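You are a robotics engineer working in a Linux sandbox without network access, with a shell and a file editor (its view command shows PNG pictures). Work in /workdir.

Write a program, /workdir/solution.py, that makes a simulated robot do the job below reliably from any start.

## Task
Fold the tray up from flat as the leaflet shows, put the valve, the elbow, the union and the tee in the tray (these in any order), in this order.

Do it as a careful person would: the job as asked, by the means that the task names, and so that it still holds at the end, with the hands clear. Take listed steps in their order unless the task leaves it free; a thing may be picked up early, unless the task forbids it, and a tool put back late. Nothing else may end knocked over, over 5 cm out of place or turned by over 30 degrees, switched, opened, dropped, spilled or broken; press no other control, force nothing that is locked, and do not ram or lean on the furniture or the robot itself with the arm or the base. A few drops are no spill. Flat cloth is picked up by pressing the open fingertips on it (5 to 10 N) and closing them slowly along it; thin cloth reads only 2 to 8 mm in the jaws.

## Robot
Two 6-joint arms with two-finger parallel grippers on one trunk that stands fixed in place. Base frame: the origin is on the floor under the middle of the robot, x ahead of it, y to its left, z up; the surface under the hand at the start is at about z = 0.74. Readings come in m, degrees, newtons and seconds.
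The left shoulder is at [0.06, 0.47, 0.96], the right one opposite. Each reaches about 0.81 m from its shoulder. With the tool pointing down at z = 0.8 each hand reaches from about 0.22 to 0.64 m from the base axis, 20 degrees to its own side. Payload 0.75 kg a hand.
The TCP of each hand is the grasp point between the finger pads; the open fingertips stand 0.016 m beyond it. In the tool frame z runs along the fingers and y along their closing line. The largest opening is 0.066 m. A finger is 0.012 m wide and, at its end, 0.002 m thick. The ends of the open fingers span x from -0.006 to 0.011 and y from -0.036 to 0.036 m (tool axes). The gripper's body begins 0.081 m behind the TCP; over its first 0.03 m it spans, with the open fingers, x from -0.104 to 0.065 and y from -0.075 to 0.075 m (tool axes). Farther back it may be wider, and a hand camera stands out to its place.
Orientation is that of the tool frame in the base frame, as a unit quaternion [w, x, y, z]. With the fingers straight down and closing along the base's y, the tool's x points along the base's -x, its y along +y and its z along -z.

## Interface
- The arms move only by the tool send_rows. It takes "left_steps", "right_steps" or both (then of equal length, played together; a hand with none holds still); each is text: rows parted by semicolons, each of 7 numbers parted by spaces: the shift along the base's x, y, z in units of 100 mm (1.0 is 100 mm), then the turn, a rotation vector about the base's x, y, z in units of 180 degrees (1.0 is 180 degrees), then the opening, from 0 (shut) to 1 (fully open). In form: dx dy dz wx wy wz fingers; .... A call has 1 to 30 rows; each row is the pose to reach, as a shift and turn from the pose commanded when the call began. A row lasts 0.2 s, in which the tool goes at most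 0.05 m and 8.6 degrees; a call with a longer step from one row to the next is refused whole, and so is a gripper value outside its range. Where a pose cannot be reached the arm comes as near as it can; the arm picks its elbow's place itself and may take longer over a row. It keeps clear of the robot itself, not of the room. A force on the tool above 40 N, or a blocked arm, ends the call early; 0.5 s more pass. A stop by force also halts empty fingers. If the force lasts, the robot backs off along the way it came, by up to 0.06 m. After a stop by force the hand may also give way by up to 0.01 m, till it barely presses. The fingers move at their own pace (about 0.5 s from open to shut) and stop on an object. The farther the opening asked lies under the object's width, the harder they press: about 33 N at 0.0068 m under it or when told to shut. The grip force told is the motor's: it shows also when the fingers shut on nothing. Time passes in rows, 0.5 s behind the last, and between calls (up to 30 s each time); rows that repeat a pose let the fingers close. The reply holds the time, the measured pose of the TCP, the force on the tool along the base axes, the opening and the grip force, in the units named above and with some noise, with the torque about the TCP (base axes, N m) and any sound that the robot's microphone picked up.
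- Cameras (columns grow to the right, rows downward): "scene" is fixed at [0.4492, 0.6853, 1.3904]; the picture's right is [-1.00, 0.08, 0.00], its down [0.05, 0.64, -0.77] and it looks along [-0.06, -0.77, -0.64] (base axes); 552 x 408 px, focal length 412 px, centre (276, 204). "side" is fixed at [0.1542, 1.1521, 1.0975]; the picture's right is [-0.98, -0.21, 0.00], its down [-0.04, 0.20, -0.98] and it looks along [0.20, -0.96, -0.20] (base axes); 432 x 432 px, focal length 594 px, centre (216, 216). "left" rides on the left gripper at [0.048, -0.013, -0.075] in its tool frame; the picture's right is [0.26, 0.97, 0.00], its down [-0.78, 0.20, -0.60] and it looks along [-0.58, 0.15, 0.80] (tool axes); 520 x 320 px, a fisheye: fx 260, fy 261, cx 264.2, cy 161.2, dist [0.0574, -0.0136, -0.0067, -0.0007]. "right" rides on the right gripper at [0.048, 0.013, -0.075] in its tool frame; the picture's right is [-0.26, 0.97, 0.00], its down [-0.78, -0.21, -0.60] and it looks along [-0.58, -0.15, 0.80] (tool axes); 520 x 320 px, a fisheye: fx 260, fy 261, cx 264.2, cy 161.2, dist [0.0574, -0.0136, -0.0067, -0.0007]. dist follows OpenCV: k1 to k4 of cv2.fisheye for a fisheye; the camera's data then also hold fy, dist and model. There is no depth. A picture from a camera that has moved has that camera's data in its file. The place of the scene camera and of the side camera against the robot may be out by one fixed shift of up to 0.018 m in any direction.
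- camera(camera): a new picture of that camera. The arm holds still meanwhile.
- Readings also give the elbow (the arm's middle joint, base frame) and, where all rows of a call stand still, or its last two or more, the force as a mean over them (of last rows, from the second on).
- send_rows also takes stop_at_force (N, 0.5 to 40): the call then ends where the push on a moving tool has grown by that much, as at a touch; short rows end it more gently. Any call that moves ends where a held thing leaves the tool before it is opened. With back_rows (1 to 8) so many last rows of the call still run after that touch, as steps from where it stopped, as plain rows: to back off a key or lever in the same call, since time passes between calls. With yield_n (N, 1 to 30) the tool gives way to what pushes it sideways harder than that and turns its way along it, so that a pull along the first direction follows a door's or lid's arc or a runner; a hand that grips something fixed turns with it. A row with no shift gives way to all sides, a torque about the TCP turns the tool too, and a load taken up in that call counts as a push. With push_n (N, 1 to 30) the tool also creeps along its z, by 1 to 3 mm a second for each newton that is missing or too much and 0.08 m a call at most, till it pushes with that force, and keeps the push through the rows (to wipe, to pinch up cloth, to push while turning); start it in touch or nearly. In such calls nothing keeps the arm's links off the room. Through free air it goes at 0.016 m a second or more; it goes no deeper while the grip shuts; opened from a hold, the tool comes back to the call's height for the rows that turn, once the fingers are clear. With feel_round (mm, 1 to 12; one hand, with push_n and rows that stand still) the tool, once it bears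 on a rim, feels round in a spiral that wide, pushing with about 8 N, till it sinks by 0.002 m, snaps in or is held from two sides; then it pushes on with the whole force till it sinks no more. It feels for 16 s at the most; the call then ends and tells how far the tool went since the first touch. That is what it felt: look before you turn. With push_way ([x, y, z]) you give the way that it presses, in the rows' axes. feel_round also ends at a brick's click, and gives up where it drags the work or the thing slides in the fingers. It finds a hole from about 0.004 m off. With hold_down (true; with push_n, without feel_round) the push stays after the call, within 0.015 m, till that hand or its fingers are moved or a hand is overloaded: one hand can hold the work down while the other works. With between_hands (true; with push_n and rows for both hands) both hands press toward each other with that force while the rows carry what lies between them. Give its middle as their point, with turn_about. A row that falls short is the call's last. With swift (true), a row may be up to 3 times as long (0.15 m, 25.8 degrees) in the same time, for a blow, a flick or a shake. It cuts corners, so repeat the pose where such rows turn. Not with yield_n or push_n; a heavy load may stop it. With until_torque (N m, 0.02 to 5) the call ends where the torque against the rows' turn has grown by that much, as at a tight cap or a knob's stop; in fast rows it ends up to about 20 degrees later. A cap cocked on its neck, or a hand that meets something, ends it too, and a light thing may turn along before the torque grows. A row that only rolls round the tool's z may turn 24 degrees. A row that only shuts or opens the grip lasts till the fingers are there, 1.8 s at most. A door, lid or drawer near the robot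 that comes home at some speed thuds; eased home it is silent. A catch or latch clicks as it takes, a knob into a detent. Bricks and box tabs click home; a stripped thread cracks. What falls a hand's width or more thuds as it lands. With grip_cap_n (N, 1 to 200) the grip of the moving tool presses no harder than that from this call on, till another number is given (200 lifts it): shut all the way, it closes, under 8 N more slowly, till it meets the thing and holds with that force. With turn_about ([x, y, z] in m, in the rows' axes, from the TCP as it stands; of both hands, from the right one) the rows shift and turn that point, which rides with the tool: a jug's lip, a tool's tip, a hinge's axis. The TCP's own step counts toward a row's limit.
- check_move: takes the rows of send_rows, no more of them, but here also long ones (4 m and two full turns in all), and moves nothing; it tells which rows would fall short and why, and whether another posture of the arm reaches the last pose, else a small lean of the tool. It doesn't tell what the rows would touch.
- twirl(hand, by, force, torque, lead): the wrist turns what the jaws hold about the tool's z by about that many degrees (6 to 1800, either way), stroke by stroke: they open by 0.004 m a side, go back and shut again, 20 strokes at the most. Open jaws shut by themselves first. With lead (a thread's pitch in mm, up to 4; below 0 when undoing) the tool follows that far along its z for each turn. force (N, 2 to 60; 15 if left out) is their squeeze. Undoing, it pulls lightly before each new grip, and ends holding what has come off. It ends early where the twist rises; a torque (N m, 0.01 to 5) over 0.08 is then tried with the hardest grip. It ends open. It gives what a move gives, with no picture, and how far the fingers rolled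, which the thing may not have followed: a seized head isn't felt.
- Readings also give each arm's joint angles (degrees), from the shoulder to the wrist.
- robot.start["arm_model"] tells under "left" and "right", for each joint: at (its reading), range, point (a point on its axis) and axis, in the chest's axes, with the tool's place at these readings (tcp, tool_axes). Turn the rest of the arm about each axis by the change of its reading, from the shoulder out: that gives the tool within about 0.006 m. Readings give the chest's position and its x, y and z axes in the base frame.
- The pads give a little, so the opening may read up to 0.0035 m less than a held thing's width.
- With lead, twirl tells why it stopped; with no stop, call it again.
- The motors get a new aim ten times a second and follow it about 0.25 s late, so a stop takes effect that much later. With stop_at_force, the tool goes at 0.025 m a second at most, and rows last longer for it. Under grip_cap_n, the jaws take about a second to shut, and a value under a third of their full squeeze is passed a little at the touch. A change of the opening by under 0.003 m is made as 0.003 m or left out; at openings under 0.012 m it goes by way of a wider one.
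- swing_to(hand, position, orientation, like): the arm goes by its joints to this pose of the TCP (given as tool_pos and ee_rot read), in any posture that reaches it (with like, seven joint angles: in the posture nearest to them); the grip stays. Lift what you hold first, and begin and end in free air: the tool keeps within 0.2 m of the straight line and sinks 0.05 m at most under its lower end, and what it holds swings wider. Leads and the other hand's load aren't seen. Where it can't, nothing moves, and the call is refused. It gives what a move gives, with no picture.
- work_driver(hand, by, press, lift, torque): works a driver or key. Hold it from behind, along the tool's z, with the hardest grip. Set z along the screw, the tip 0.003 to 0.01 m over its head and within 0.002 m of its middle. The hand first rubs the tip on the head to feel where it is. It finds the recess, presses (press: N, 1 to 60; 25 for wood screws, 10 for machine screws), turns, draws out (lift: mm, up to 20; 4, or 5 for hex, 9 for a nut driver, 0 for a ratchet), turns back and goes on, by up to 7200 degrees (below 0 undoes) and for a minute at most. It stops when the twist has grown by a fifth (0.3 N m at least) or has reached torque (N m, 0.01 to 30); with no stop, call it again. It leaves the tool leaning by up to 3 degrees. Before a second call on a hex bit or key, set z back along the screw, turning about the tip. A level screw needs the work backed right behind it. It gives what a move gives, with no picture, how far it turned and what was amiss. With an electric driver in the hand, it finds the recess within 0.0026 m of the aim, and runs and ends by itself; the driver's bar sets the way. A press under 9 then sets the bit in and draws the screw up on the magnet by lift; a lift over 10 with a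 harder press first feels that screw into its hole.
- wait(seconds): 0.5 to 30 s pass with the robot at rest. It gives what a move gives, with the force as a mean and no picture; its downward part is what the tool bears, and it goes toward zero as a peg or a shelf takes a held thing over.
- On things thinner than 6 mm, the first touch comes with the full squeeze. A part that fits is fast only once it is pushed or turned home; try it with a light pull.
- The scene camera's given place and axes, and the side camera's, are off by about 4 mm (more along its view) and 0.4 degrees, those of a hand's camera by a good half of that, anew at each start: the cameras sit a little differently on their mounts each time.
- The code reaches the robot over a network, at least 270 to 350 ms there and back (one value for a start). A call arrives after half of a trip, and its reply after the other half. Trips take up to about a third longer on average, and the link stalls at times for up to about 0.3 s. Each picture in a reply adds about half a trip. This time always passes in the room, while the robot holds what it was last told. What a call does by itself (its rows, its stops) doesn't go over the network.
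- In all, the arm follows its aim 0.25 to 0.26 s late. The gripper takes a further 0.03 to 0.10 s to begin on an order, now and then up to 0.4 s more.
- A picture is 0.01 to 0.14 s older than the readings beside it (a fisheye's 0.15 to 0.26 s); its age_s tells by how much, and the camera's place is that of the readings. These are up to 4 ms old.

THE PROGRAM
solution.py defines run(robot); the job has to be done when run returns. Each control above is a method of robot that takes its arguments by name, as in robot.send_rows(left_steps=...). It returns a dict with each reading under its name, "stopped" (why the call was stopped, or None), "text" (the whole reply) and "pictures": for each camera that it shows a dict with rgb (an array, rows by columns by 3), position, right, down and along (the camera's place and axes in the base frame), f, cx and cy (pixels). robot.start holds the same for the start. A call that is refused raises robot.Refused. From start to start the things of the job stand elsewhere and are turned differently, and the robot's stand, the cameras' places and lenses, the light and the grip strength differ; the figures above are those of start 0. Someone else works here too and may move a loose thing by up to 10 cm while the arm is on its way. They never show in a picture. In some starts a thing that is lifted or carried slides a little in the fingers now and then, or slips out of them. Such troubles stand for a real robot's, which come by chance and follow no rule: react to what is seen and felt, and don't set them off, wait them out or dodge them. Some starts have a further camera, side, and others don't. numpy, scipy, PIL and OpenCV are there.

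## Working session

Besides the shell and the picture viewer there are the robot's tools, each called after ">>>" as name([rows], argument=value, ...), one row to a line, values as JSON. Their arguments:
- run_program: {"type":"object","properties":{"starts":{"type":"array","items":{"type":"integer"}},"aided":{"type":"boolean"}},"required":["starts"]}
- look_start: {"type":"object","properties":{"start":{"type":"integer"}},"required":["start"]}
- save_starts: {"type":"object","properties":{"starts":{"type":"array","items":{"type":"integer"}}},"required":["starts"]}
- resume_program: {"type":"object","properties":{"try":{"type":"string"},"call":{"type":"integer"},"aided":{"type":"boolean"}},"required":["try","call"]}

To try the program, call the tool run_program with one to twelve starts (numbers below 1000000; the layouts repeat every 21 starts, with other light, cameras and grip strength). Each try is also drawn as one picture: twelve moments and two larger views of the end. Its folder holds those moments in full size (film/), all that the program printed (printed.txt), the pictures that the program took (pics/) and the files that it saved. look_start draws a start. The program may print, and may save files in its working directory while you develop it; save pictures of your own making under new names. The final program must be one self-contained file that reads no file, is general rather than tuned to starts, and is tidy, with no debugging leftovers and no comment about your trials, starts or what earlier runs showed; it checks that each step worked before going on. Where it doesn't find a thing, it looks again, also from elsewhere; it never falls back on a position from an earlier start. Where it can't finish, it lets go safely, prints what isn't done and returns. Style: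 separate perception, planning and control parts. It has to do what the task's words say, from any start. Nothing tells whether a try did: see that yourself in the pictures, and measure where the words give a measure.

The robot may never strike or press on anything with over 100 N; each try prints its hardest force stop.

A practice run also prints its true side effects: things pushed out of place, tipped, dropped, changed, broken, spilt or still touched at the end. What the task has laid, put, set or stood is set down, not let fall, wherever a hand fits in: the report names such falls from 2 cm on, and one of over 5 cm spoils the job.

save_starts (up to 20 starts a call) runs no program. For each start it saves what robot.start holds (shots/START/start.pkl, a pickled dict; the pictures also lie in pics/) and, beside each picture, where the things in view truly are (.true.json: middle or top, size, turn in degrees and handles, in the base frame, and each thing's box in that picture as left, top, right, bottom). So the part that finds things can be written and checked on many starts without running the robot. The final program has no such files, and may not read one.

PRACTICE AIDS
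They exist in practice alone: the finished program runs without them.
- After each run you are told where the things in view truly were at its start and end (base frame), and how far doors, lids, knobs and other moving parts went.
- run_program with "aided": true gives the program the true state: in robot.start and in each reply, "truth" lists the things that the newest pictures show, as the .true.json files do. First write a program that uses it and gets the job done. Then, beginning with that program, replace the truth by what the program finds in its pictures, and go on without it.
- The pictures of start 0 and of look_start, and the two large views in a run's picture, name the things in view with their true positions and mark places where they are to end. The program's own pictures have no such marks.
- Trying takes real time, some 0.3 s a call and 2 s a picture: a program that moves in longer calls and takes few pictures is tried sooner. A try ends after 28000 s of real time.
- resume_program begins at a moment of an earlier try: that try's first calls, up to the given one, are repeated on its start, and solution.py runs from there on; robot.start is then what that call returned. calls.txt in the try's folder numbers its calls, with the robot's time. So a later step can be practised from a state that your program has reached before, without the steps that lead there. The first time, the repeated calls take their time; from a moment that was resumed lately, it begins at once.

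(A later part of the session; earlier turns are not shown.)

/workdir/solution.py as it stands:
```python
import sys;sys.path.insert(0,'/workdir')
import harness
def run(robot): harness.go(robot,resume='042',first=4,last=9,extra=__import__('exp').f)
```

```bash
cd /workdir; ls; wc -l src/*.py; cat build.sh dev.sh last.sh harness.py
```

```text
__pycache__
build.sh
common.py
dev.sh
exp.py
fdata.py
harness.py
ikstudy.py
jerr.py
jfit.py
jfit2.py
jfit3.py
last.sh
lib.py
main.py
mont.py
ov.py
pics
reach.py
runs
shots
show.py
solution.py
src
src_v1
start0
t1.py
v
vis.py
  228 src/0_base.py
  249 src/1_see.py
  329 src/3_plan.py
  175 src/4_control.py
  123 src/5_job.py
 1104 total
cd /workdir; cat src/*.py > main.py; python3 -c "import main"
# usage: ./dev.sh "args of harness.go"
cd /workdir; sh build.sh; cat > solution.py <<EOF
import sys;sys.path.insert(0,'/workdir')
import harness
def run(robot): harness.go(robot,$1)
EOF
cd /workdir; r=$(ls runs | tail -1); echo $r; cat runs/$r/log.txt | cut -c1-220; tail -5 runs/$r/printed.txt | cut -c1-300; [ -n "$1" ] && python3 show.py ${r:0:3} "$@"
"dev harness: logs calls, saves pictures and checkpoints; not part of the final program"
import sys,os,pickle,traceback,time,numpy as np,cv2
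import main as M
np.set_printoptions(precision=4,suppress=True,linewidth=220)
class Proxy:
    def __init__(s,robot,n=0): s.r=robot;s.start=robot.start;s.Refused=robot.Refused;s.n=n;s.truth={};s.seen=[];s.yaw=0;s.t=0;s.tr(robot.start)
    def tr(s,r):
        for t in r.get('truth',[]): s.truth[t['name']]=t
        s.seen=[t['name'] for t in r.get('truth',[])];s.t=r.get('time',getattr(s,'t',0))
    def __getattr__(s,k):
        f=getattr(s.r,k)
        def g(**kw):
            try: r=f(**kw)
            except s.Refused as e: print('   !! refused',k,str(e)[:200]);raise
            s.n+=1;s.tr(r);s.last=r
            for l in r['text'].split('\n'):
                if l and not l.startswith(('left_','right_','time','chest','left joints','right joints')) and k!='camera': print('   !!',s.n,l[:200])
            return r
        return g
    def tray(s):
        "true tray as M.Tray (angles known for seen parts only)"
        T=s.truth
        if 'tray' not in T: return None
        t=T['tray'];yaw=t['yaw']
        for n in('tray front wall','tray back wall'):
            if n in s.seen and t['tilt']<3: ax=T[n]['axis'];yaw=np.degrees(np.arctan2(ax[1],ax[0]))
        ref=getattr(s,'yaw',0);y=(yaw-90-ref+90)%180-90+ref;e=1 if abs((t['yaw']-90-y+180)%360-180)<90 else -1
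        tr=M.Tray(*t['centre'][:2],y);E={'right':e,'left':-e};S={'front':e,'back':-e};tr.known=[]
        for n,x in T.items():
            if 'now' not in x: continue
            w=n.split()[1:]
            k=('wall',S[w[0]]) if w[0] in S else ('ear',E[w[0]],S[w[1]]) if w[-1]=='ear' else ('top',E[w[0]]) if w[-1]=='top' else (w[1],E[w[0]])
            tr.angle[k]=x['now']
            if n in s.seen: tr.known.append(k)
        tr.tilt=t['tilt'];return tr
def fmt(t):
    a=['%.0f'%t.angle[k]+('' if k in getattr(t,'known',M.HINGES) else '?') for k in M.HINGES]
    return '(%.0f %.0f %.1f%s) W %s E %s L %s R %s'%(t.middle[0]*1e3,t.middle[1]*1e3,t.yaw,' t%d'%t.tilt if getattr(t,'tilt',0) else '',' '.join(a[:2]),' '.join(a[2:6]),' '.join(a[6:9]),' '.join(a[9:]))
def overlay(view,tray):
    im=view.rgb.copy();rim=tray.rim()
    for q in view.project(rim.points[rim.plain]): cv2.circle(im,tuple(np.round(q).astype(int)),0,(0,0,255),-1)
    return im
def go(robot,resume=None,first=0,last=99,verbose=True,extra=None):
    sys.stdout=open('log.txt','w',buffering=1);os.makedirs('st',exist_ok=True)
    P=Proxy(robot)
    if resume:
        import glob
        job,P.n,P.truth=pickle.load(open(glob.glob(f'/workdir/runs/{resume}*/st/ck{first}.pkl')[0],'rb'));job.hands.robot=P;P.tr(robot.start)
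    else: job=M.Job(P)
    move,pic,upd=M.Hands.move,M.Hands.picture,M.Tracker.update
    def move2(self,paths,*a,**kw):
        try: move(self,paths,*a,**kw)
        finally:
          if verbose:
            o=f'[{P.n}]';est=job.tracker.tray()
            for h in paths:
                A=self.arm[h];p,R=A.pose();e=np.array([est.u,est.v,M.Z])@(p-A.goal.place)*1e3
                o+=' %s e=%s/%.1f'%(h[0],np.round(e).astype(int),np.degrees(M.norm(M.turn_vector(R@A.goal.rot.T))))
                o+=' d%.0f'%(A.drop*1e3)
                if M.norm(A.goal.force)>0 or M.norm(e)>8:o+=' F=%s'%np.round(np.array([est.u,est.v,M.Z])@P.last[h+'_wrist_force']).astype(int)
            t=P.tray();print(o,fmt(t) if t else '')
    def pic2(self,cam):
        v=pic(self,cam);v.n=P.n;pickle.dump(dict(view=v,cam=cam,pic={'rgb':v.rgb},truth=P.truth,seen=P.seen,tray=P.tray(),state=job.tracker.state,cov=job.tracker.cov) if 0 else dict(cam=cam,pic=P.last['pictures'][cam],mount=v.mount,truth=P.truth,seen=P.seen,tray=P.tray(),state=job.tracker.state,cov=job.tracker.cov),open(f'st/pic{P.n}.pkl','wb'));return v
    def upd2(self,views,*a,**kw):
        s0,c0=self.state.copy(),self.cov.copy()
        g=upd(self,views,*a,**kw);P.yaw=self.tray().yaw;t=P.tray()
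        pickle.dump(dict(state=s0,cov=c0,pics=[v.n for v in views],after=self.state.copy(),good=g),open(f'st/fit{P.n}.pkl','wb'))
        for v in views: cv2.imwrite(f'st/ov{v.n}.png',overlay(v,self.tray())[...,::-1])
        print(f'[{P.n}] FIT',g,self.matched,self.visible,fmt(self.tray()),'\n      true',fmt(t) if t else '');return g
    M.Hands.move,M.Hands.picture,M.Tracker.update=move2,pic2,upd2
    try:
        for i,step in enumerate(job.steps()):
            if i<first:continue
            job.hands.robot=None;pickle.dump((job,P.n,P.truth),open(f'st/ck{i}.pkl','wb'));job.hands.robot=P
            print(f'== step {i} at call {P.n} t={P.t}')
            if i>last:break
            step()
        else:
            job.hands.robot=None;pickle.dump((job,P.n,P.truth),open(f'st/ck{i+1}.pkl','wb'));job.hands.robot=P;print(f'== step {i+1} at call {P.n} t={P.t}')
        if extra: extra(job,P)
    except Exception: traceback.print_exc(file=sys.stdout)
    finally: M.Hands.move,M.Hands.picture,M.Tracker.update=move,pic,upd
```

```bash
cd /workdir; cat src/0_base.py src/4_control.py
```

```text
"""Fold the van stock tray up from flat, then put the four pipe fittings into it.

Lengths are in metres and forces in newtons. Joint angles are in radians, all other angles in
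degrees. The tray's own axes are u (along it, toward the left arm), v (away from the robot) and z.
"""
import re
from collections import namedtuple
from itertools import product

import cv2
import numpy as np
from scipy.ndimage import map_coordinates
from scipy.spatial.transform import Rotation

X, Y, Z = np.eye(3)
TABLE = 0.74
SIDE = {"left": 1, "right": -1}
HAND = {1: "left", -1: "right"}


class Trouble(Exception):
    """A step could not be carried out."""


# ======================================================================================
# Geometry
# ======================================================================================

def cos(degrees):
    return np.cos(np.radians(degrees))


def sin(degrees):
    return np.sin(np.radians(degrees))


def norm(vector):
    return np.linalg.norm(vector, axis=-1)


def unit(vector):
    return vector / (norm(vector)[..., None] + 1e-12)


def turn(vector):
    """The rotation matrix of a rotation vector."""
    x, y, z = vector
    angle = np.sqrt(x * x + y * y + z * z) + 1e-12
    skew = np.array([[0, -z, y], [z, 0, -x], [-y, x, 0]]) / angle
    return np.eye(3) + np.sin(angle) * skew + (1 - np.cos(angle)) * skew @ skew


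def turn_vector(matrix):
    return Rotation.from_matrix(matrix).as_rotvec()


def nearest_rotation(matrix):
    left, _, right = np.linalg.svd(matrix)
    return left @ right


def heading(degrees):
    return cos(degrees) * X + sin(degrees) * Y


class Chain:
    """The kinematics of one arm."""

    JOINTS = [0, 1, 3, 4, 5, 6]

    def __init__(self, model, chest):
        self.zero = np.radians(model["at"])[self.JOINTS]
        self.limits = np.radians(model["range"])[self.JOINTS]
        self.points = np.array(model["point"])[self.JOINTS] + chest
        self.axes = unit(np.array(model["axis"])[self.JOINTS])
        self.tcp = np.array(model["tcp"]) + chest
        self.tool = nearest_rotation(np.array(model["tool_axes"]).T)

    def forward(self, q):
        """The tool's place and orientation, the Jacobian there and the joints' places."""
        rot, shift, points, axes = np.eye(3), np.zeros(3), [], []
        for point, axis, angle in zip(self.points, self.axes, q - self.zero):
            points.append(rot @ point + shift)
            axes.append(rot @ axis)
            rot = rot @ turn(axis * angle)
            shift = points[-1] - rot @ point
        place, points, axes = rot @ self.tcp + shift, np.array(points), np.array(axes)
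        return place, rot @ self.tool, np.vstack([np.cross(axes, place - points).T, axes.T]), points

    def inverse(self, place, rot, q, margin=0.0):
        """The joint angles nearest to q for a tool pose, and how far they miss it."""
        weight = np.array([1, 1, 1, 0.2, 0.2, 0.2])
        for _ in range(80):
            now, now_rot, jacobian, _ = self.forward(q)
            error = weight * np.r_[place - now, turn_vector(rot @ now_rot.T)]
            if norm(error) < 5e-5:
                break
            jacobian = jacobian * weight[:, None]
            step = jacobian.T @ np.linalg.solve(jacobian @ jacobian.T + 1e-4 * np.eye(6), error)
            q = q + step * min(1.0, 0.3 / np.abs(step).max())
            q = np.clip(q, self.limits[:, 0] + margin, self.limits[:, 1] - margin)
        return q, norm(error)


# ======================================================================================
# The tray as a set of hinged panels
# ======================================================================================

CARD = 0.003
WALL_HINGE, WALL = 0.0715, 0.0585
WALL_STARTED = 9
EAR_HINGE = 0.105
END_HINGE, OUTER, TOP, INNER = 0.1083, 0.0581, 0.0066, 0.0567

PANEL_CORNERS_MM = {
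    "floor": [(-108.3, -71.5), (108.3, -71.5), (108.3, 71.5), (-108.3, 71.5)],
    "wall": [(0, -105), (58.5, -105), (58.5, 105), (0, 105)],
    "ear": [(0, 3.5), (64, 4), (67, 6.5), (67, 40.5), (44, 53), (0, 57)],
    "outer": [(0, -71.5), (58.1, -71.5), (58.1, 71.5), (0, 71.5)],
    "top": [(0, -68.5), (6.6, -68.5), (6.6, 68.5), (0, 68.5)],
    "inner": [(0, -68.5), (56.7, -66.5), (56.7, -50), (59.7, -48), (59.7, -27), (56.7, -25),
              (56.7, 25), (59.7, 27), (59.7, 48), (56.7, 50), (56.7, 66.5), (0, 68.5)],
}
HINGES = ([("wall", side) for side in (1, -1)]
          + [("ear", end, side) for end in (1, -1) for side in (1, -1)]
          + [(part, end) for end in (1, -1) for part in ("outer", "top", "inner")])

Rim = namedtuple("Rim", "points outward normal plain panel")


def panel_rim(corners_mm, spacing=0.008):
    """Points along a panel's rim, their outward ways, and whether they lie on a plain stretch."""
    corners = np.array(corners_mm) / 1000
    points, outward, plain = [], [], []
    for start, end in zip(corners, np.roll(corners, -1, axis=0)):
        length, along = norm(end - start), unit(end - start)
        count = max(1, round(length / spacing))
        for share in np.r_[0, (np.arange(count) + 0.5) / count]:
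            points.append(start + share * (end - start))
            outward.append([along[1], -along[0]])
            plain.append(share > 0 and length > 0.01)
    return np.array(points), np.array(outward), np.array(plain)


PANEL_RIMS = {name: panel_rim(corners) for name, corners in PANEL_CORNERS_MM.items()}


class Tray:
    """The tray at one place, with given hinge angles."""

    def __init__(self, x, y, yaw, angles=None):
        self.middle, self.yaw = np.array([x, y, TABLE]), yaw
        self.u, self.v = heading(yaw + 90), heading(yaw)
        self.angle = dict(zip(HINGES, np.zeros(len(HINGES)) if angles is None else angles))

    def point(self, u, v, z):
        return self.middle + u * self.u + v * self.v + z * Z

    def local(self, point):
        return (point - self.middle) @ np.array([self.u, self.v, Z]).T

    def end_panels(self, end):
        """Name, hinge point and direction of the three panels of one end flap."""
        panels, root, angle = [], self.point(end * END_HINGE, 0, CARD / 2), 0
        for name, length in (("outer", OUTER), ("top", TOP), ("inner", INNER)):
            angle += self.angle[name, end]
            along = end * self.u * cos(angle) + Z * sin(angle)
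            panels.append((name, root, along))
            root = root + length * along
        return panels

    def flap_height(self, end):
        """How high the free edge of an end flap stands."""
        _, root, along = self.end_panels(end)[-1]
        return (root + INNER * along)[2] - TABLE

    def panels(self):
        """Name, origin and the two axes of every panel."""
        panels = [("floor", self.point(0, 0, CARD / 2), self.u, self.v)]
        for side in (1, -1):
            root, angle = self.point(0, side * WALL_HINGE, CARD / 2), self.angle["wall", side]
            along = side * self.v * cos(angle) + Z * sin(angle)
            inward = Z * cos(angle) - side * self.v * sin(angle)
            panels.append(("wall", root, along, self.u))
            for end in (1, -1):
                ear = self.angle["ear", end, side]
                panels.append(("ear", root + end * EAR_HINGE * self.u,
                               end * self.u * cos(ear) + inward * sin(ear), along))
        for end in (1, -1):
            panels += [panel + (self.v,) for panel in self.end_panels(end)]
        return panels

    def rim(self):
        parts = []
        for index, (name, origin, first, second) in enumerate(self.panels()):
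            points, outward, plain = PANEL_RIMS[name]
            axes = np.array([first, second])
            parts.append((origin + points @ axes, outward @ axes,
                          np.tile(np.cross(first, second), (len(plain), 1)),
                          plain, np.full(len(plain), index)))
        return Rim(*map(np.concatenate, zip(*parts)))



# ======================================================================================
# The fittings as sets of cylinders
# ======================================================================================

# parts: the two ends and the radius of each cylinder, in mm. grips: the direction of the finger's
# breadth and the point gripped. slot: how far from the tray's middle line the fitting is put.
Kind = namedtuple("Kind", "metal parts grips grip_height width slot")
FITTINGS = {
    "valve": Kind("brass", [((-27, 0, 15), (27, 0, 15), 14), ((0, 0, 15), (0, 0, 42), 7)],
                  [(0, (0, 0))], 0.015, 0.031, 0.036),
    "union": Kind("steel", [((0, 0, 0), (0, 0, 43), 16), ((0, 0, 14), (0, 0, 29), 20)],
                  [(angle, (0, 0)) for angle in (0, 45, 90, 135)], 0.022, 0.038, 0.036),
    "elbow": Kind("copper", [((-14, -10.5, 12), (22.5, -10.5, 12), 12), ((-10.5, -14, 12), (-10.5, 22.5, 12), 12)],
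                  [(0, (-0.007, 0)), (90, (0, -0.007))], 0.013, 0.045, 0.036),
    "tee": Kind("copper", [((-33, -10.5, 12), (33, -10.5, 12), 12), ((0, -10.5, 12), (0, 22.5, 12), 12)],
                [(0, (0, 0))], 0.013, 0.045, 0.029),
}


class Fitting(namedtuple("Fitting", "kind place yaw score")):
    """A fitting as seen: the place is that of its foot, and the score tells how well it matched."""

    def point(self, x, y, z):
        return self.place + x * heading(self.yaw) + y * heading(self.yaw + 90) + z * Z

# ======================================================================================
# Control
# ======================================================================================

class Arm:
    """Turns true tool poses and forces into commands, allowing for sag, friction and give."""

    FRICTION = np.radians([0.23, 0.72, 0.53, 0.23, 0.18, 0.33])
    SAG = np.radians([0, 2.3, 1.8, 4.0, 2.0, 0])
    GIVE = np.radians([0.78, 0.26, 0.32, 0.68, 0.40, 1.6])

    def __init__(self, name, start):
        self.name = name
        self.chain = Chain(start["arm_model"][name], np.array(start["chest position"]))
        self.offsets, self.bias, self.trend = np.zeros(6), np.zeros(6), np.zeros(6)
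        self.drop = 0.002
        self.take_reading(start)
        self.restart()

    def take_reading(self, reply):
        w, x, y, z = reply[self.name + "_ee_rot"]
        rough = np.radians(reply[self.name + "_joint angles"])[Chain.JOINTS]
        self.read = self.chain.inverse(np.array(reply[self.name + "_tool_pos"]),
                                       Rotation.from_quat([x, y, z, w]).as_matrix(), rough, margin=-0.1)[0]
        self.opening, self.force = reply[self.name + "_opening"], np.array(reply[self.name + "_wrist_force"])

    def pose(self):
        place, rot = self.chain.forward(self.read + self.offsets)[:2]
        return place - self.drop * Z, rot

    def touched(self):
        """Learn from fingertips that rest on a known surface how far below their reading they are."""
        self.drop = np.clip(self.drop + 0.8 * (self.pose()[0] - self.goal.place)[2], -0.008, 0.012)

    def restart(self):
        """Go on from where the arm stands, as if it hung free there."""
        self.q = self.pushed = self.read + self.offsets
        self.goal = Way(*self.pose(), self.goal.grip if hasattr(self, "goal") else 1.0)
        self.trend = np.zeros(6)
        self.sent = self.command(self.goal)

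    def reaches(self, *ways):
        return all(self.chain.inverse(way.place, way.rot, self.chain.zero, margin=0.08)[1] < 1e-3 for way in ways)

    def command(self, way):
        """The pose to ask for so that the tool comes to the way's pose and exerts its force."""
        self.q, miss = self.chain.inverse(way.place + self.drop * Z, way.rot, self.q)
        if miss > 0.012:
            raise Trouble(f"the {self.name} hand cannot reach {np.round(way.place, 2)}")
        place, rot, jacobian, joints = self.chain.forward(self.q)
        pushed = self.q + self.GIVE * (jacobian[:3].T @ way.force)
        self.trend = np.clip(self.trend + (pushed - self.pushed) / 0.002, -1, 1)
        self.pushed = pushed
        loads = np.array([joints[4]] * 3 + [place] * 3)
        sag = self.SAG * (np.cross(Z, loads - joints) * jacobian[3:].T).sum(1)
        q = pushed - self.offsets - self.bias - sag + self.FRICTION * self.trend
        return self.chain.forward(np.clip(q, self.chain.limits[:, 0] + 0.01, self.chain.limits[:, 1] - 0.01))[:2]

    def miss(self):
        """How far the fingertips are from their goal."""
        place, rot = self.pose()
        return max(norm(place - self.goal.place + (rot - self.goal.rot) @ [0, y, TIP]) for y in (-JAW, JAW))

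    def correct(self):
        """Learn from the miss of a free-hanging arm, so that the next command makes up for it."""
        error = self.read + self.offsets - self.q
        error = np.where(np.abs(error) > 0.002, error, 0)
        self.bias = np.clip(self.bias + 0.7 * error, -0.02, 0.02)
        self.trend = np.where(error != 0, -np.sign(error), self.trend)


def blend(first, second, share):
    rot = turn(share * turn_vector(second.rot @ first.rot.T)) @ first.rot
    place, grip, force = (a + share * (b - a) for a, b in (
        (first.place, second.place), (first.grip, second.grip), (first.force, second.force)))
    return Way(place, rot, grip, force)


class Hands:
    """Moves one arm or both along paths of ways, and takes pictures."""

    def __init__(self, robot):
        self.robot = robot
        self.arm = {name: Arm(name, robot.start) for name in SIDE}
        self.heard = ""

    def take(self, reply):
        for arm in self.arm.values():
            arm.take_reading(reply)
        self.heard += reply["text"]

    def wait(self, seconds):
        self.take(self.robot.wait(seconds=seconds))

    def picture(self, camera):
        return View(camera, self.robot.camera(camera=camera)["pictures"][camera], self.arm.get(camera))

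    def anchor(self, hand):
        """Give a free-hanging arm an absolute command, so that relative ones count from a known pose."""
        arm = self.arm[hand]
        arm.restart()
        x, y, z, w = Rotation.from_matrix(arm.sent[1]).as_quat()
        self.take(self.robot.swing_to(hand=hand, position=arm.sent[0].tolist(), orientation=[w, x, y, z]))

    def move(self, paths, step=0.03):
        """Follow a path for each named hand, both in step, by at most `step` a row."""
        rows = {hand: [] for hand in paths}
        for index in range(max(map(len, paths.values()))):
            legs = {hand: (self.arm[hand].goal, path[min(index, len(path) - 1)]) for hand, path in paths.items()}
            count = max(max((norm(b.place - a.place) + 0.002 * norm(b.force - a.force)) / step,
                            norm(turn_vector(b.rot @ a.rot.T)) / min(0.115, 6 * step), 1) for a, b in legs.values())
            count = int(np.ceil(count))
            for hand, (first, second) in legs.items():
                arm = self.arm[hand]
                ways = [blend(first, second, k / count) for k in range(1, count + 1)]
                rows[hand] += [arm.command(way) + (way.grip,) for way in ways]
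                arm.goal = second
        self.send(rows)

    def send(self, rows):
        """Send rows of absolute poses. Only a grip that goes slack is no reason to give up."""
        while any(rows.values()):
            rows, steps, done = self.within_row_limits(rows), {}, 30
            for hand, poses in rows.items():
                place, rot = self.arm[hand].sent
                steps[hand + "_steps"] = ";".join(
                    " ".join(f"{value:.5f}" for value in np.r_[10 * (p - place), turn_vector(r @ rot.T) / np.pi, grip])
                    for p, r, grip in poses[:30])
                self.arm[hand].sent = poses[:30][-1][:2]
            reply = self.robot.send_rows(**steps)
            self.take(reply)
            slack = re.search(r"row (\d+).*held thing left", reply["stopped"] or "")
            if slack:
                done = max(1, int(slack.group(1)) - 1)
                for hand in rows:
                    self.arm[hand].sent = self.arm[hand].chain.forward(self.arm[hand].read)[:2]
            elif reply["stopped"] or "out of reach" in reply["text"]:
                raise Trouble(f"a move ended early ({reply['stopped'] or 'out of reach'})")
            rows = {hand: poses[done:] for hand, poses in rows.items()}

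    def within_row_limits(self, rows):
        """The same rows, with more put in wherever one would be too long."""
        out = {hand: [] for hand in rows}
        last = {hand: Way(*self.arm[hand].sent, 0) for hand in rows}
        for poses in zip(*rows.values()):
            ways = {hand: Way(*pose) for hand, pose in zip(rows, poses)}
            count = 1 + int(max(max(norm(way.place - last[hand].place) / 0.048,
                                    norm(turn_vector(way.rot @ last[hand].rot.T)) / 0.145)
                                for hand, way in ways.items()))
            for hand, way in ways.items():
                out[hand] += [blend(last[hand], way, k / count)[:2] + (way.grip,) for k in range(1, count + 1)]
            last = ways
        return out

    def reach(self, paths, within=0.003):
        """Follow paths through free air, and correct the hands at their ends."""
        self.move(paths)
        for _ in range(3):
            off = [hand for hand in paths if self.arm[hand].miss() > within]
            if not off:
                break
            for hand in off:
                self.arm[hand].correct()
            self.move({hand: [self.arm[hand].goal] for hand in off})


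    def bear_on(self, hand, seconds):
        """Keep a hand that presses on something yielding at its goal, by pressing more or less."""
        arm = self.arm[hand]
        for share in (0.05, 0.1, 0.15, 0.25, 0.45):
            way = unit(arm.goal.force)
            force = norm(arm.goal.force) + 600 * (arm.goal.place - arm.pose()[0]) @ way
            self.move({hand: [arm.goal._replace(force=np.clip(force, 2, 20) * way)]})
            self.wait(share * seconds)
```

```bash
cd /workdir; cat src/3_plan.py
```

```text
# ======================================================================================
# Planning: hand poses
# ======================================================================================

TIP, JAW = 0.016, 0.033
NO_FORCE = np.zeros(3)

# A pose of the tool, its opening, and the force that it is to exert there.
Way = namedtuple("Way", "place rot grip force", defaults=(NO_FORCE,))


def upright(camera_side):
    """Fingers straight down, with the hand's camera on the given side."""
    return np.column_stack([camera_side, np.cross(-Z, camera_side), -Z])


def leaning(rot, *leans):
    """The orientation after tipping the hand toward each (level direction, angle) in turn."""
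    for direction, angle in leans:
        rot = turn(np.cross(Z, direction) * np.radians(angle)) @ rot
    return rot


def crosswise(tray, end, lean, roll=0):
    """Jaws closing across the tray; the hand leans toward that end, and by roll toward +v."""
    return leaning(upright(end * tray.u), (end * tray.u, lean), (tray.v, roll))


def lengthwise(tray, end, lean):
    """Jaws closing along the tray; the hand leans toward that end."""
    return leaning(upright(-tray.v), (end * tray.u, lean))


def fingertip_at(point, rot, finger=None, force=NO_FORCE, grip=1.0):
    """The shut fingertips at a point, or the tip of the open finger that lies toward `finger`."""
    grip = 0.0 if finger is None else grip
    across = grip and grip * JAW * np.sign(rot[:, 1] @ finger)
    rise = 0.006 * abs(rot[2, 0]) + 0.002 * abs(rot[2, 1])
    return Way(point + rise * Z - rot @ [0, across, TIP], rot, grip, force)


def shifted(way, shift, force=NO_FORCE):
    return way._replace(place=way.place + shift, force=force)


def raised(way, height):
    return shifted(way, height * Z)


def over_to(now, way, height=0.11):
    """A path that leads up, over and down."""
    level = max(TABLE + TIP + height, min(now.place[2], way.place[2]))
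    return [raised(now, max(0, level - now.place[2])), raised(way, max(0, level - way.place[2])), way]


def lookout(tray, end, height=0.17):
    """A pose from which the hand's camera sees the tray along its length."""
    return fingertip_at(tray.point(end * 0.20, 0, height), crosswise(tray, end, 0))._replace(grip=1.0)


def survey_pose(end, x, y, grip):
    """A high pose from which the hand's camera sees the table from one side."""
    return Way(np.array([x, end * y, TABLE + 0.27]), upright(end * Y), grip)


def toward_shoulder(arm, point):
    return unit((arm.chain.points[0] - point) * [1, 1, 0])


# ======================================================================================
# Planning: folding
# ======================================================================================

# One hand holds the tray down while the other goes to `ready` and then through its strokes.
Fold = namedtuple("Fold", "holder hold worker ready strokes")
# It dwells at the end of a stroke for so many seconds, and if firm, presses on till it has got there.
Stroke = namedtuple("Stroke", "path step dwell firm", defaults=(0.012, 0, False))


def arc(outward, angle):
    """The radial and the onward direction of a panel that has risen from `outward`."""
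    return outward * cos(angle) + Z * sin(angle), Z * cos(angle) - outward * sin(angle)


def work_place(table_edge):
    """Where both hands can fold the blank, with its near edge clearly on or clearly off the table."""
    return Tray(np.clip(table_edge + (0.15 if table_edge < 0.28 else 0.11), 0.405, 0.435), 0, 15)


def within_reach(arms, plan, *which):
    """The first variant of a fold that the arms can do; `ease` moves the hands toward their shoulders."""
    for ease in (0, 0.5, 1):
        fold = plan(*which, ease)
        ways = [way for stroke in fold.strokes for way in stroke.path[::2] + stroke.path[-1:]]
        if arms[fold.holder].reaches(fold.hold) and arms[fold.worker].reaches(*ways):
            break
    return fold


def slide_places(start, goal):
    shares = np.linspace(0, 1, 7)[:, None]
    first, last = (np.r_[tray.middle[:2], tray.yaw] for tray in (start, goal))
    return [Tray(*place) for place in first + shares * (last - first)]


def slide_path(arm, start, goal):
    """Fingertips pressed on one end of the flat blank, as it is slid from start to goal."""
    for u, v, lean in product((0.125, 0.08, 0.19, 0.04), (0, -0.05), (20, 30, 38)):
        points = [tray.point(SIDE[arm.name] * u, v, CARD) for tray in slide_places(start, goal)]
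        back, drag = toward_shoulder(arm, points[3]), 4 * unit(points[-1] - points[0])
        rot = leaning(upright(back), (back, lean))
        path = [fingertip_at(point, rot, force=drag * (number > 0) - 7 * Z) for number, point in enumerate(points)]
        if arm.reaches(raised(path[0], 0.11), path[0], path[-1]):
            return path
    raise Trouble(f"the {arm.name} hand cannot reach the blank")


def floor_hold(tray, end, u, v, lean, force):
    return fingertip_at(tray.point(end * u, end * v, CARD), lengthwise(tray, end, lean), force=-force * Z)


def edge_lift(hinge, outward, radius, angles, rots, squeezes, torque):
    """A fingertip meets a card edge on the table and carries it round a hinge by friction."""
    path = []
    for angle, rot, squeeze in zip(angles, rots, squeezes):
        radial, onward = arc(outward, angle)
        bend = torque / radius * min(1.0, angle / 20)
        path.append(fingertip_at(hinge + radius * radial, rot, outward, bend * onward - squeeze * radial))
    beside = shifted(path[0], 0.008 * outward, -4 * Z)
    return [raised(beside, 0), beside, path[0]._replace(force=path[0].force - 7 * Z)], path


def crease_wall(tray, side, ease):
    """Hold one long wall flat and lift the blank by its other edge, so that the crease gives."""
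    outward, other, u = -side * tray.v, tray.angle["wall", -side], 0.06 * ease
    hold = fingertip_at(tray.point(u + side * 0.005, side * 0.09, CARD), crosswise(tray, side, 35, side * 10), force=-22 * Z)
    angles = np.arange(0, 51, 5)
    lean, roll, unroll = (0, 17, 0.25) if side > 0 else (25, 12, 0.4)
    rots = [crosswise(tray, -side, lean, -side * (roll - unroll * angle)) for angle in angles]
    squeezes = np.full(len(angles), 8.0 if other > WALL_STARTED else 10.5)
    meet, lift = edge_lift(tray.point(u - side * 0.005, side * WALL_HINGE, 0), outward,
                           2 * WALL_HINGE + WALL * cos(other), angles, rots, squeezes, 0.4)
    lower = [lift[-3], lift[-6]._replace(force=lift[-6].force / 2), shifted(lift[-6], 0.025 * outward)]
    return Fold(HAND[side], hold, HAND[-side], raised(meet[0], 0.015),
                [Stroke(meet, 0.008), Stroke(lift, 0.008, 4), Stroke(lower)])


def raise_wall(tray, side, ease):
    """Go under a long wall's edge and press the wall far over, so that it springs back upright."""
    outward, first = side * tray.v, min(tray.angle["wall", side], 60)
    rot = crosswise(tray, side, 28, side * 12)
    hinge = tray.point(side * (0.025 + 0.03 * ease), side * WALL_HINGE, CARD / 2)
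    under = min(0.016, WALL * sin(first) - 0.002)
    path = []
    for angle in np.linspace(first, 72, 6):
        radial, onward = arc(outward, angle)
        force = 5 * min(1, (angle - first) / 20) * onward - 7 * min(1, (75 - angle) / 40) * radial
        tip = hinge + WALL * radial - CARD * onward - under * arc(outward, 74)[0] - 0.003 * Z
        path.append(fingertip_at(tip, rot, outward, force))
    press = []
    for angle, force in zip((84, 98, 112, 126, 141, 156), (5, 5, 5, 5, 6, 10)):
        radial, onward = arc(outward, angle)
        press.append(fingertip_at(hinge + 0.044 * radial - CARD * onward, rot, outward, force * onward))
    beside = fingertip_at(hinge + (WALL + 0.01) * outward, rot, outward)
    leave = [raised(way, 0) for way in press[3::-1]] + [fingertip_at(hinge + 0.035 * outward + 0.05 * Z, rot, outward)]
    return Fold(HAND[-side], floor_hold(tray, -side, 0.015, 0.012, 30, 21), HAND[side], raised(beside, 0.015),
                [Stroke([beside] + path, 0.008), Stroke(press, 0.012, 28, True), Stroke(leave)])


def shut_reach(rot, direction, depth):
    """How far the shut fingers stand out along a direction, from their tip up to `depth` above it."""
    reach = 0
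    for (x, flare), y in product(((0.006, 0.43), (-0.006, -0.34)), (1, -1)):
        corner, edge = rot @ [x, 0.002 * y, 0], rot @ [flare, 0.4 * y, -1]
        reach = max(reach, corner @ direction, (corner + edge * (depth - corner[2]) / edge[2]) @ direction)
    return reach


def fold_ear(tray, end, side, ease):
    """Push an ear far round its hinge, while the other hand's flank keeps its wall from tipping in."""
    wall = min(tray.angle["wall", side], 81)
    along, inward = arc(side * tray.v, wall)
    prop = lengthwise(tray, -end, 25)
    v = WALL_HINGE + WALL * cos(wall) - CARD / 2 - shut_reach(prop, side * tray.v, WALL * sin(wall))
    hold = fingertip_at(tray.point(-end * 0.02, side * v, CARD), prop, force=-16 * Z)
    rot, depth, path = leaning(lengthwise(tray, end, 20), (-tray.v, 20 * ease)), 0.02, []
    hinge = tray.point(end * EAR_HINGE, side * WALL_HINGE, CARD / 2) + 0.053 * along - depth * Z
    for angle in np.linspace(min(tray.angle["ear", end, side] - 15, 10), 134, 12):
        radial = end * tray.u * cos(angle) + inward * sin(angle)
        onward = inward * cos(angle) - end * tray.u * sin(angle)
        tip = hinge + 0.044 * radial - (shut_reach(rot, onward, depth) + CARD / 2) * onward
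        path.append(fingertip_at(tip, rot, force=2 * onward * (len(path) > 1)))
    back = [raised(way, 0) for way in path[-2:6:-1]]
    return Fold(HAND[-end], hold, HAND[end], path[0], [Stroke(path, 0.015, 10), Stroke(back + [raised(back[-1], 0.05)], 0.02)])


def crease_flap(tray, end, ease):
    """Bend up the free end of a flap, so that it keeps clear of the table."""
    angles = np.r_[0, 2, 5, 10:66:5]
    rots = [lengthwise(tray, end, 22 + 0.1 * angle) for angle in angles]
    meet, lift = edge_lift(tray.point(end * 0.171, 0, 0), end * tray.u, 0.059, angles, rots, 14 - angles / 10, 0.05)
    return Fold(HAND[-end], floor_hold(tray, -end, 0.04, 0, 20 + 10 * ease, 21), HAND[end], raised(meet[0], 0.015),
                [Stroke(meet, 0.008), Stroke(lift, 0.004, 3), Stroke([raised(lift[-1], 0.03)])])


def raise_flap(tray, end, ease):
    """Stand the inner wall up, pinch it and draw the outer wall up by it."""
    outward, rot, hinge = end * tray.u, lengthwise(tray, end, 28), tray.point(end * 0.171, 0, 0.002)
    first = min(50, np.degrees(np.arcsin(min(1, tray.flap_height(end) / 0.059))))
    under = min(0.016, 0.059 * sin(first) - 0.002)
    stand = [fingertip_at(hinge + 0.069 * outward, rot, outward)]
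    for angle in np.linspace(first, 66, 6):
        radial = arc(outward, angle)[0]
        stand.append(fingertip_at(hinge + 0.059 * radial - under * arc(outward, 66)[0] - 0.002 * Z, rot, outward, -6 * radial))
    pull = []
    for outer, inner in zip(np.linspace(10, 88, 9), np.linspace(62, 102, 9)):
        radial, onward = arc(outward, outer)
        pinch = tray.point(end * END_HINGE, 0, CARD / 2) + 0.061 * radial + 0.036 * arc(outward, inner)[0]
        pull.append(fingertip_at(pinch, lengthwise(tray, end, max(90 - inner, 0)), force=(outer - 10) / 30 * onward))
    loose = raised(pull[4], 0)._replace(grip=1.0)
    return Fold(HAND[-end], floor_hold(tray, -end, 0.04, 0, 20 + 10 * ease, 21), HAND[end], raised(stand[0], 0.015),
                [Stroke(stand, 0.008), Stroke(pull[:1] * 4, 0.008), Stroke(pull, 0.01, 5),
                 Stroke([raised(pull[4], 0), loose, loose, raised(loose, 0.05)], 0.03)])


# The inner fingertip (u, z), the outer fingertip (u, z), both in mm, and the force along u and z.
ROLL_OVER = [
    ((205, 80), (267, 57), (0, 0)),
    ((130, 90), (192, 67), (-1, 0)),
    ((100, 98), (162, 75), (-2, 0)),
    ((80, 90), (142, 67), (-2, -2)),
    ((66, 70), (128, 47), (-1, -3)),
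    ((66, 56), (123, 40), (0, -4)),
    ((69, 42), (118, 34), (0, -4)),
    ((76, 28), (115, 25), (0, -4)),
    ((88, 19), (113, 19), (0, -2)),
    ((105, 18), (105, 18), (0, 0)),
]


def roll_flap(tray, end, ease):
    """One finger rolls the inner wall over and down; then both pinch it home against the outer wall."""
    path, outward = [], end * tray.u
    for inner, outer, (along, up) in ROLL_OVER:
        across, drop = outer[0] - inner[0], inner[1] - outer[1]
        rot = lengthwise(tray, end, np.degrees(np.arctan2(drop, across)))
        path.append(fingertip_at(tray.point(end * inner[0] / 1000, 0, inner[1] / 1000), rot, -outward,
                                 along * outward + up * Z, min(1.0, np.hypot(across, drop) / 66)))
    loose = path[-1]._replace(grip=0.6)
    return Fold(HAND[-end], floor_hold(tray, -end, 0.04, 0, 20 + 10 * ease, 21), HAND[end], raised(path[0], 0.05),
                [Stroke(path[:2], 0.03), Stroke(path[2:5], 0.012), Stroke(path[5:7], 0.006), Stroke(path[7:9], 0.006),
                 Stroke(path[-1:] * 4, 0.006, 1), Stroke([loose] * 3 + [raised(loose, 0.07)], 0.03)])


# ======================================================================================
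# Planning: moving the fittings
# ======================================================================================

Grasp = namedtuple("Grasp", "hand pick put")


def in_the_way(fitting, blank, goal):
    """Whether the sliding blank or the folding hands would meet the fitting."""
    def distance(tray):
        return norm((tray.rim().points - fitting.place)[:, :2]).min()
    return distance(goal) < 0.10 or min(map(distance, slide_places(blank, goal))) < 0.065


def picks(arm, fitting, leans):
    """The reachable ways to take a fitting, the most comfortable first, each with its camera side."""
    kind = FITTINGS[fitting.kind]
    back = toward_shoulder(arm, fitting.place)
    easy = unit(back - X)
    options = [(fitting.yaw + angle + half, offset) for angle, offset in kind.grips for half in (0, 180)]
    options = [option for option in options if heading(option[0]) @ easy > -0.3]
    for lean, (yaw, offset) in product(leans, sorted(options, key=lambda option: -heading(option[0]) @ easy)):
        rot = leaning(upright(heading(yaw)), (heading(yaw) if lean <= 12 else back, lean))
        middle = fitting.point(*offset, kind.grip_height)
        pick = Way(middle - 0.008 * rot[:, 2], rot, 1.0)
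        if arm.reaches(pick, hover(pick)):
            yield pick, yaw


def hover(pick):
    return shifted(pick, -0.085 * pick.rot[:, 2])


def carried(fitting, pick, place, angle):
    """The hand's pose once the fitting has been turned by an angle and set down at a place."""
    rot = turn(np.radians(angle) * Z)
    return Way(place + rot @ (pick.place - fitting.place), rot @ pick.rot, 0.0)


def by_nearness(arms, point):
    return sorted(arms, key=lambda arm: norm(arm.chain.points[0] - point))


def into_tray(arms, fitting, tray, corners):
    """A grasp that puts the fitting into one of the free corners, with that corner; or None."""
    for arm in by_nearness(arms, fitting.place):
        for end, side in sorted(corners, key=lambda corner: (-corner[0] * SIDE[arm.name], -corner[1])):
            place = tray.point(end * 0.042, side * FITTINGS[fitting.kind].slot, CARD)
            for pick, yaw in picks(arm, fitting, (0, 12)):
                put = carried(fitting, pick, place, tray.yaw + 180 - yaw)
                if arm.reaches(put, raised(put, 0.08)):
                    return Grasp(arm.name, pick, put), (end, side)
    return None


def aside(arms, fitting, spots):
    """A grasp that puts the fitting down on the nearest of the free spots."""
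    for arm in by_nearness(arms, fitting.place):
        own = [spot for spot in spots if spot[1] * SIDE[arm.name] > 0]
        for pick, _ in picks(arm, fitting, (0, 12, 24, 34)):
            for spot in sorted(own, key=lambda spot: norm(spot - fitting.place))[:6]:
                put = carried(fitting, pick, spot, 0)
                if arm.reaches(put, raised(put, 0.08)):
                    return Grasp(arm.name, pick, put)
    raise Trouble(f"the {fitting.kind} is out of reach")


def side_spots(table_edge, goal, others):
    """Places beside the work where a fitting would be in the way of nothing."""
    spots = [np.array([x, y, TABLE]) for x in np.arange(max(table_edge + 0.06, 0.3), 0.5, 0.025)
             for y in np.r_[-0.52:-0.3:0.025, 0.32:0.53:0.025]]
    rim = goal.rim().points
    return [spot for spot in spots
            if norm(rim - spot).min() > 0.125 and all(norm(other.place - spot) > 0.115 for other in others)]
```

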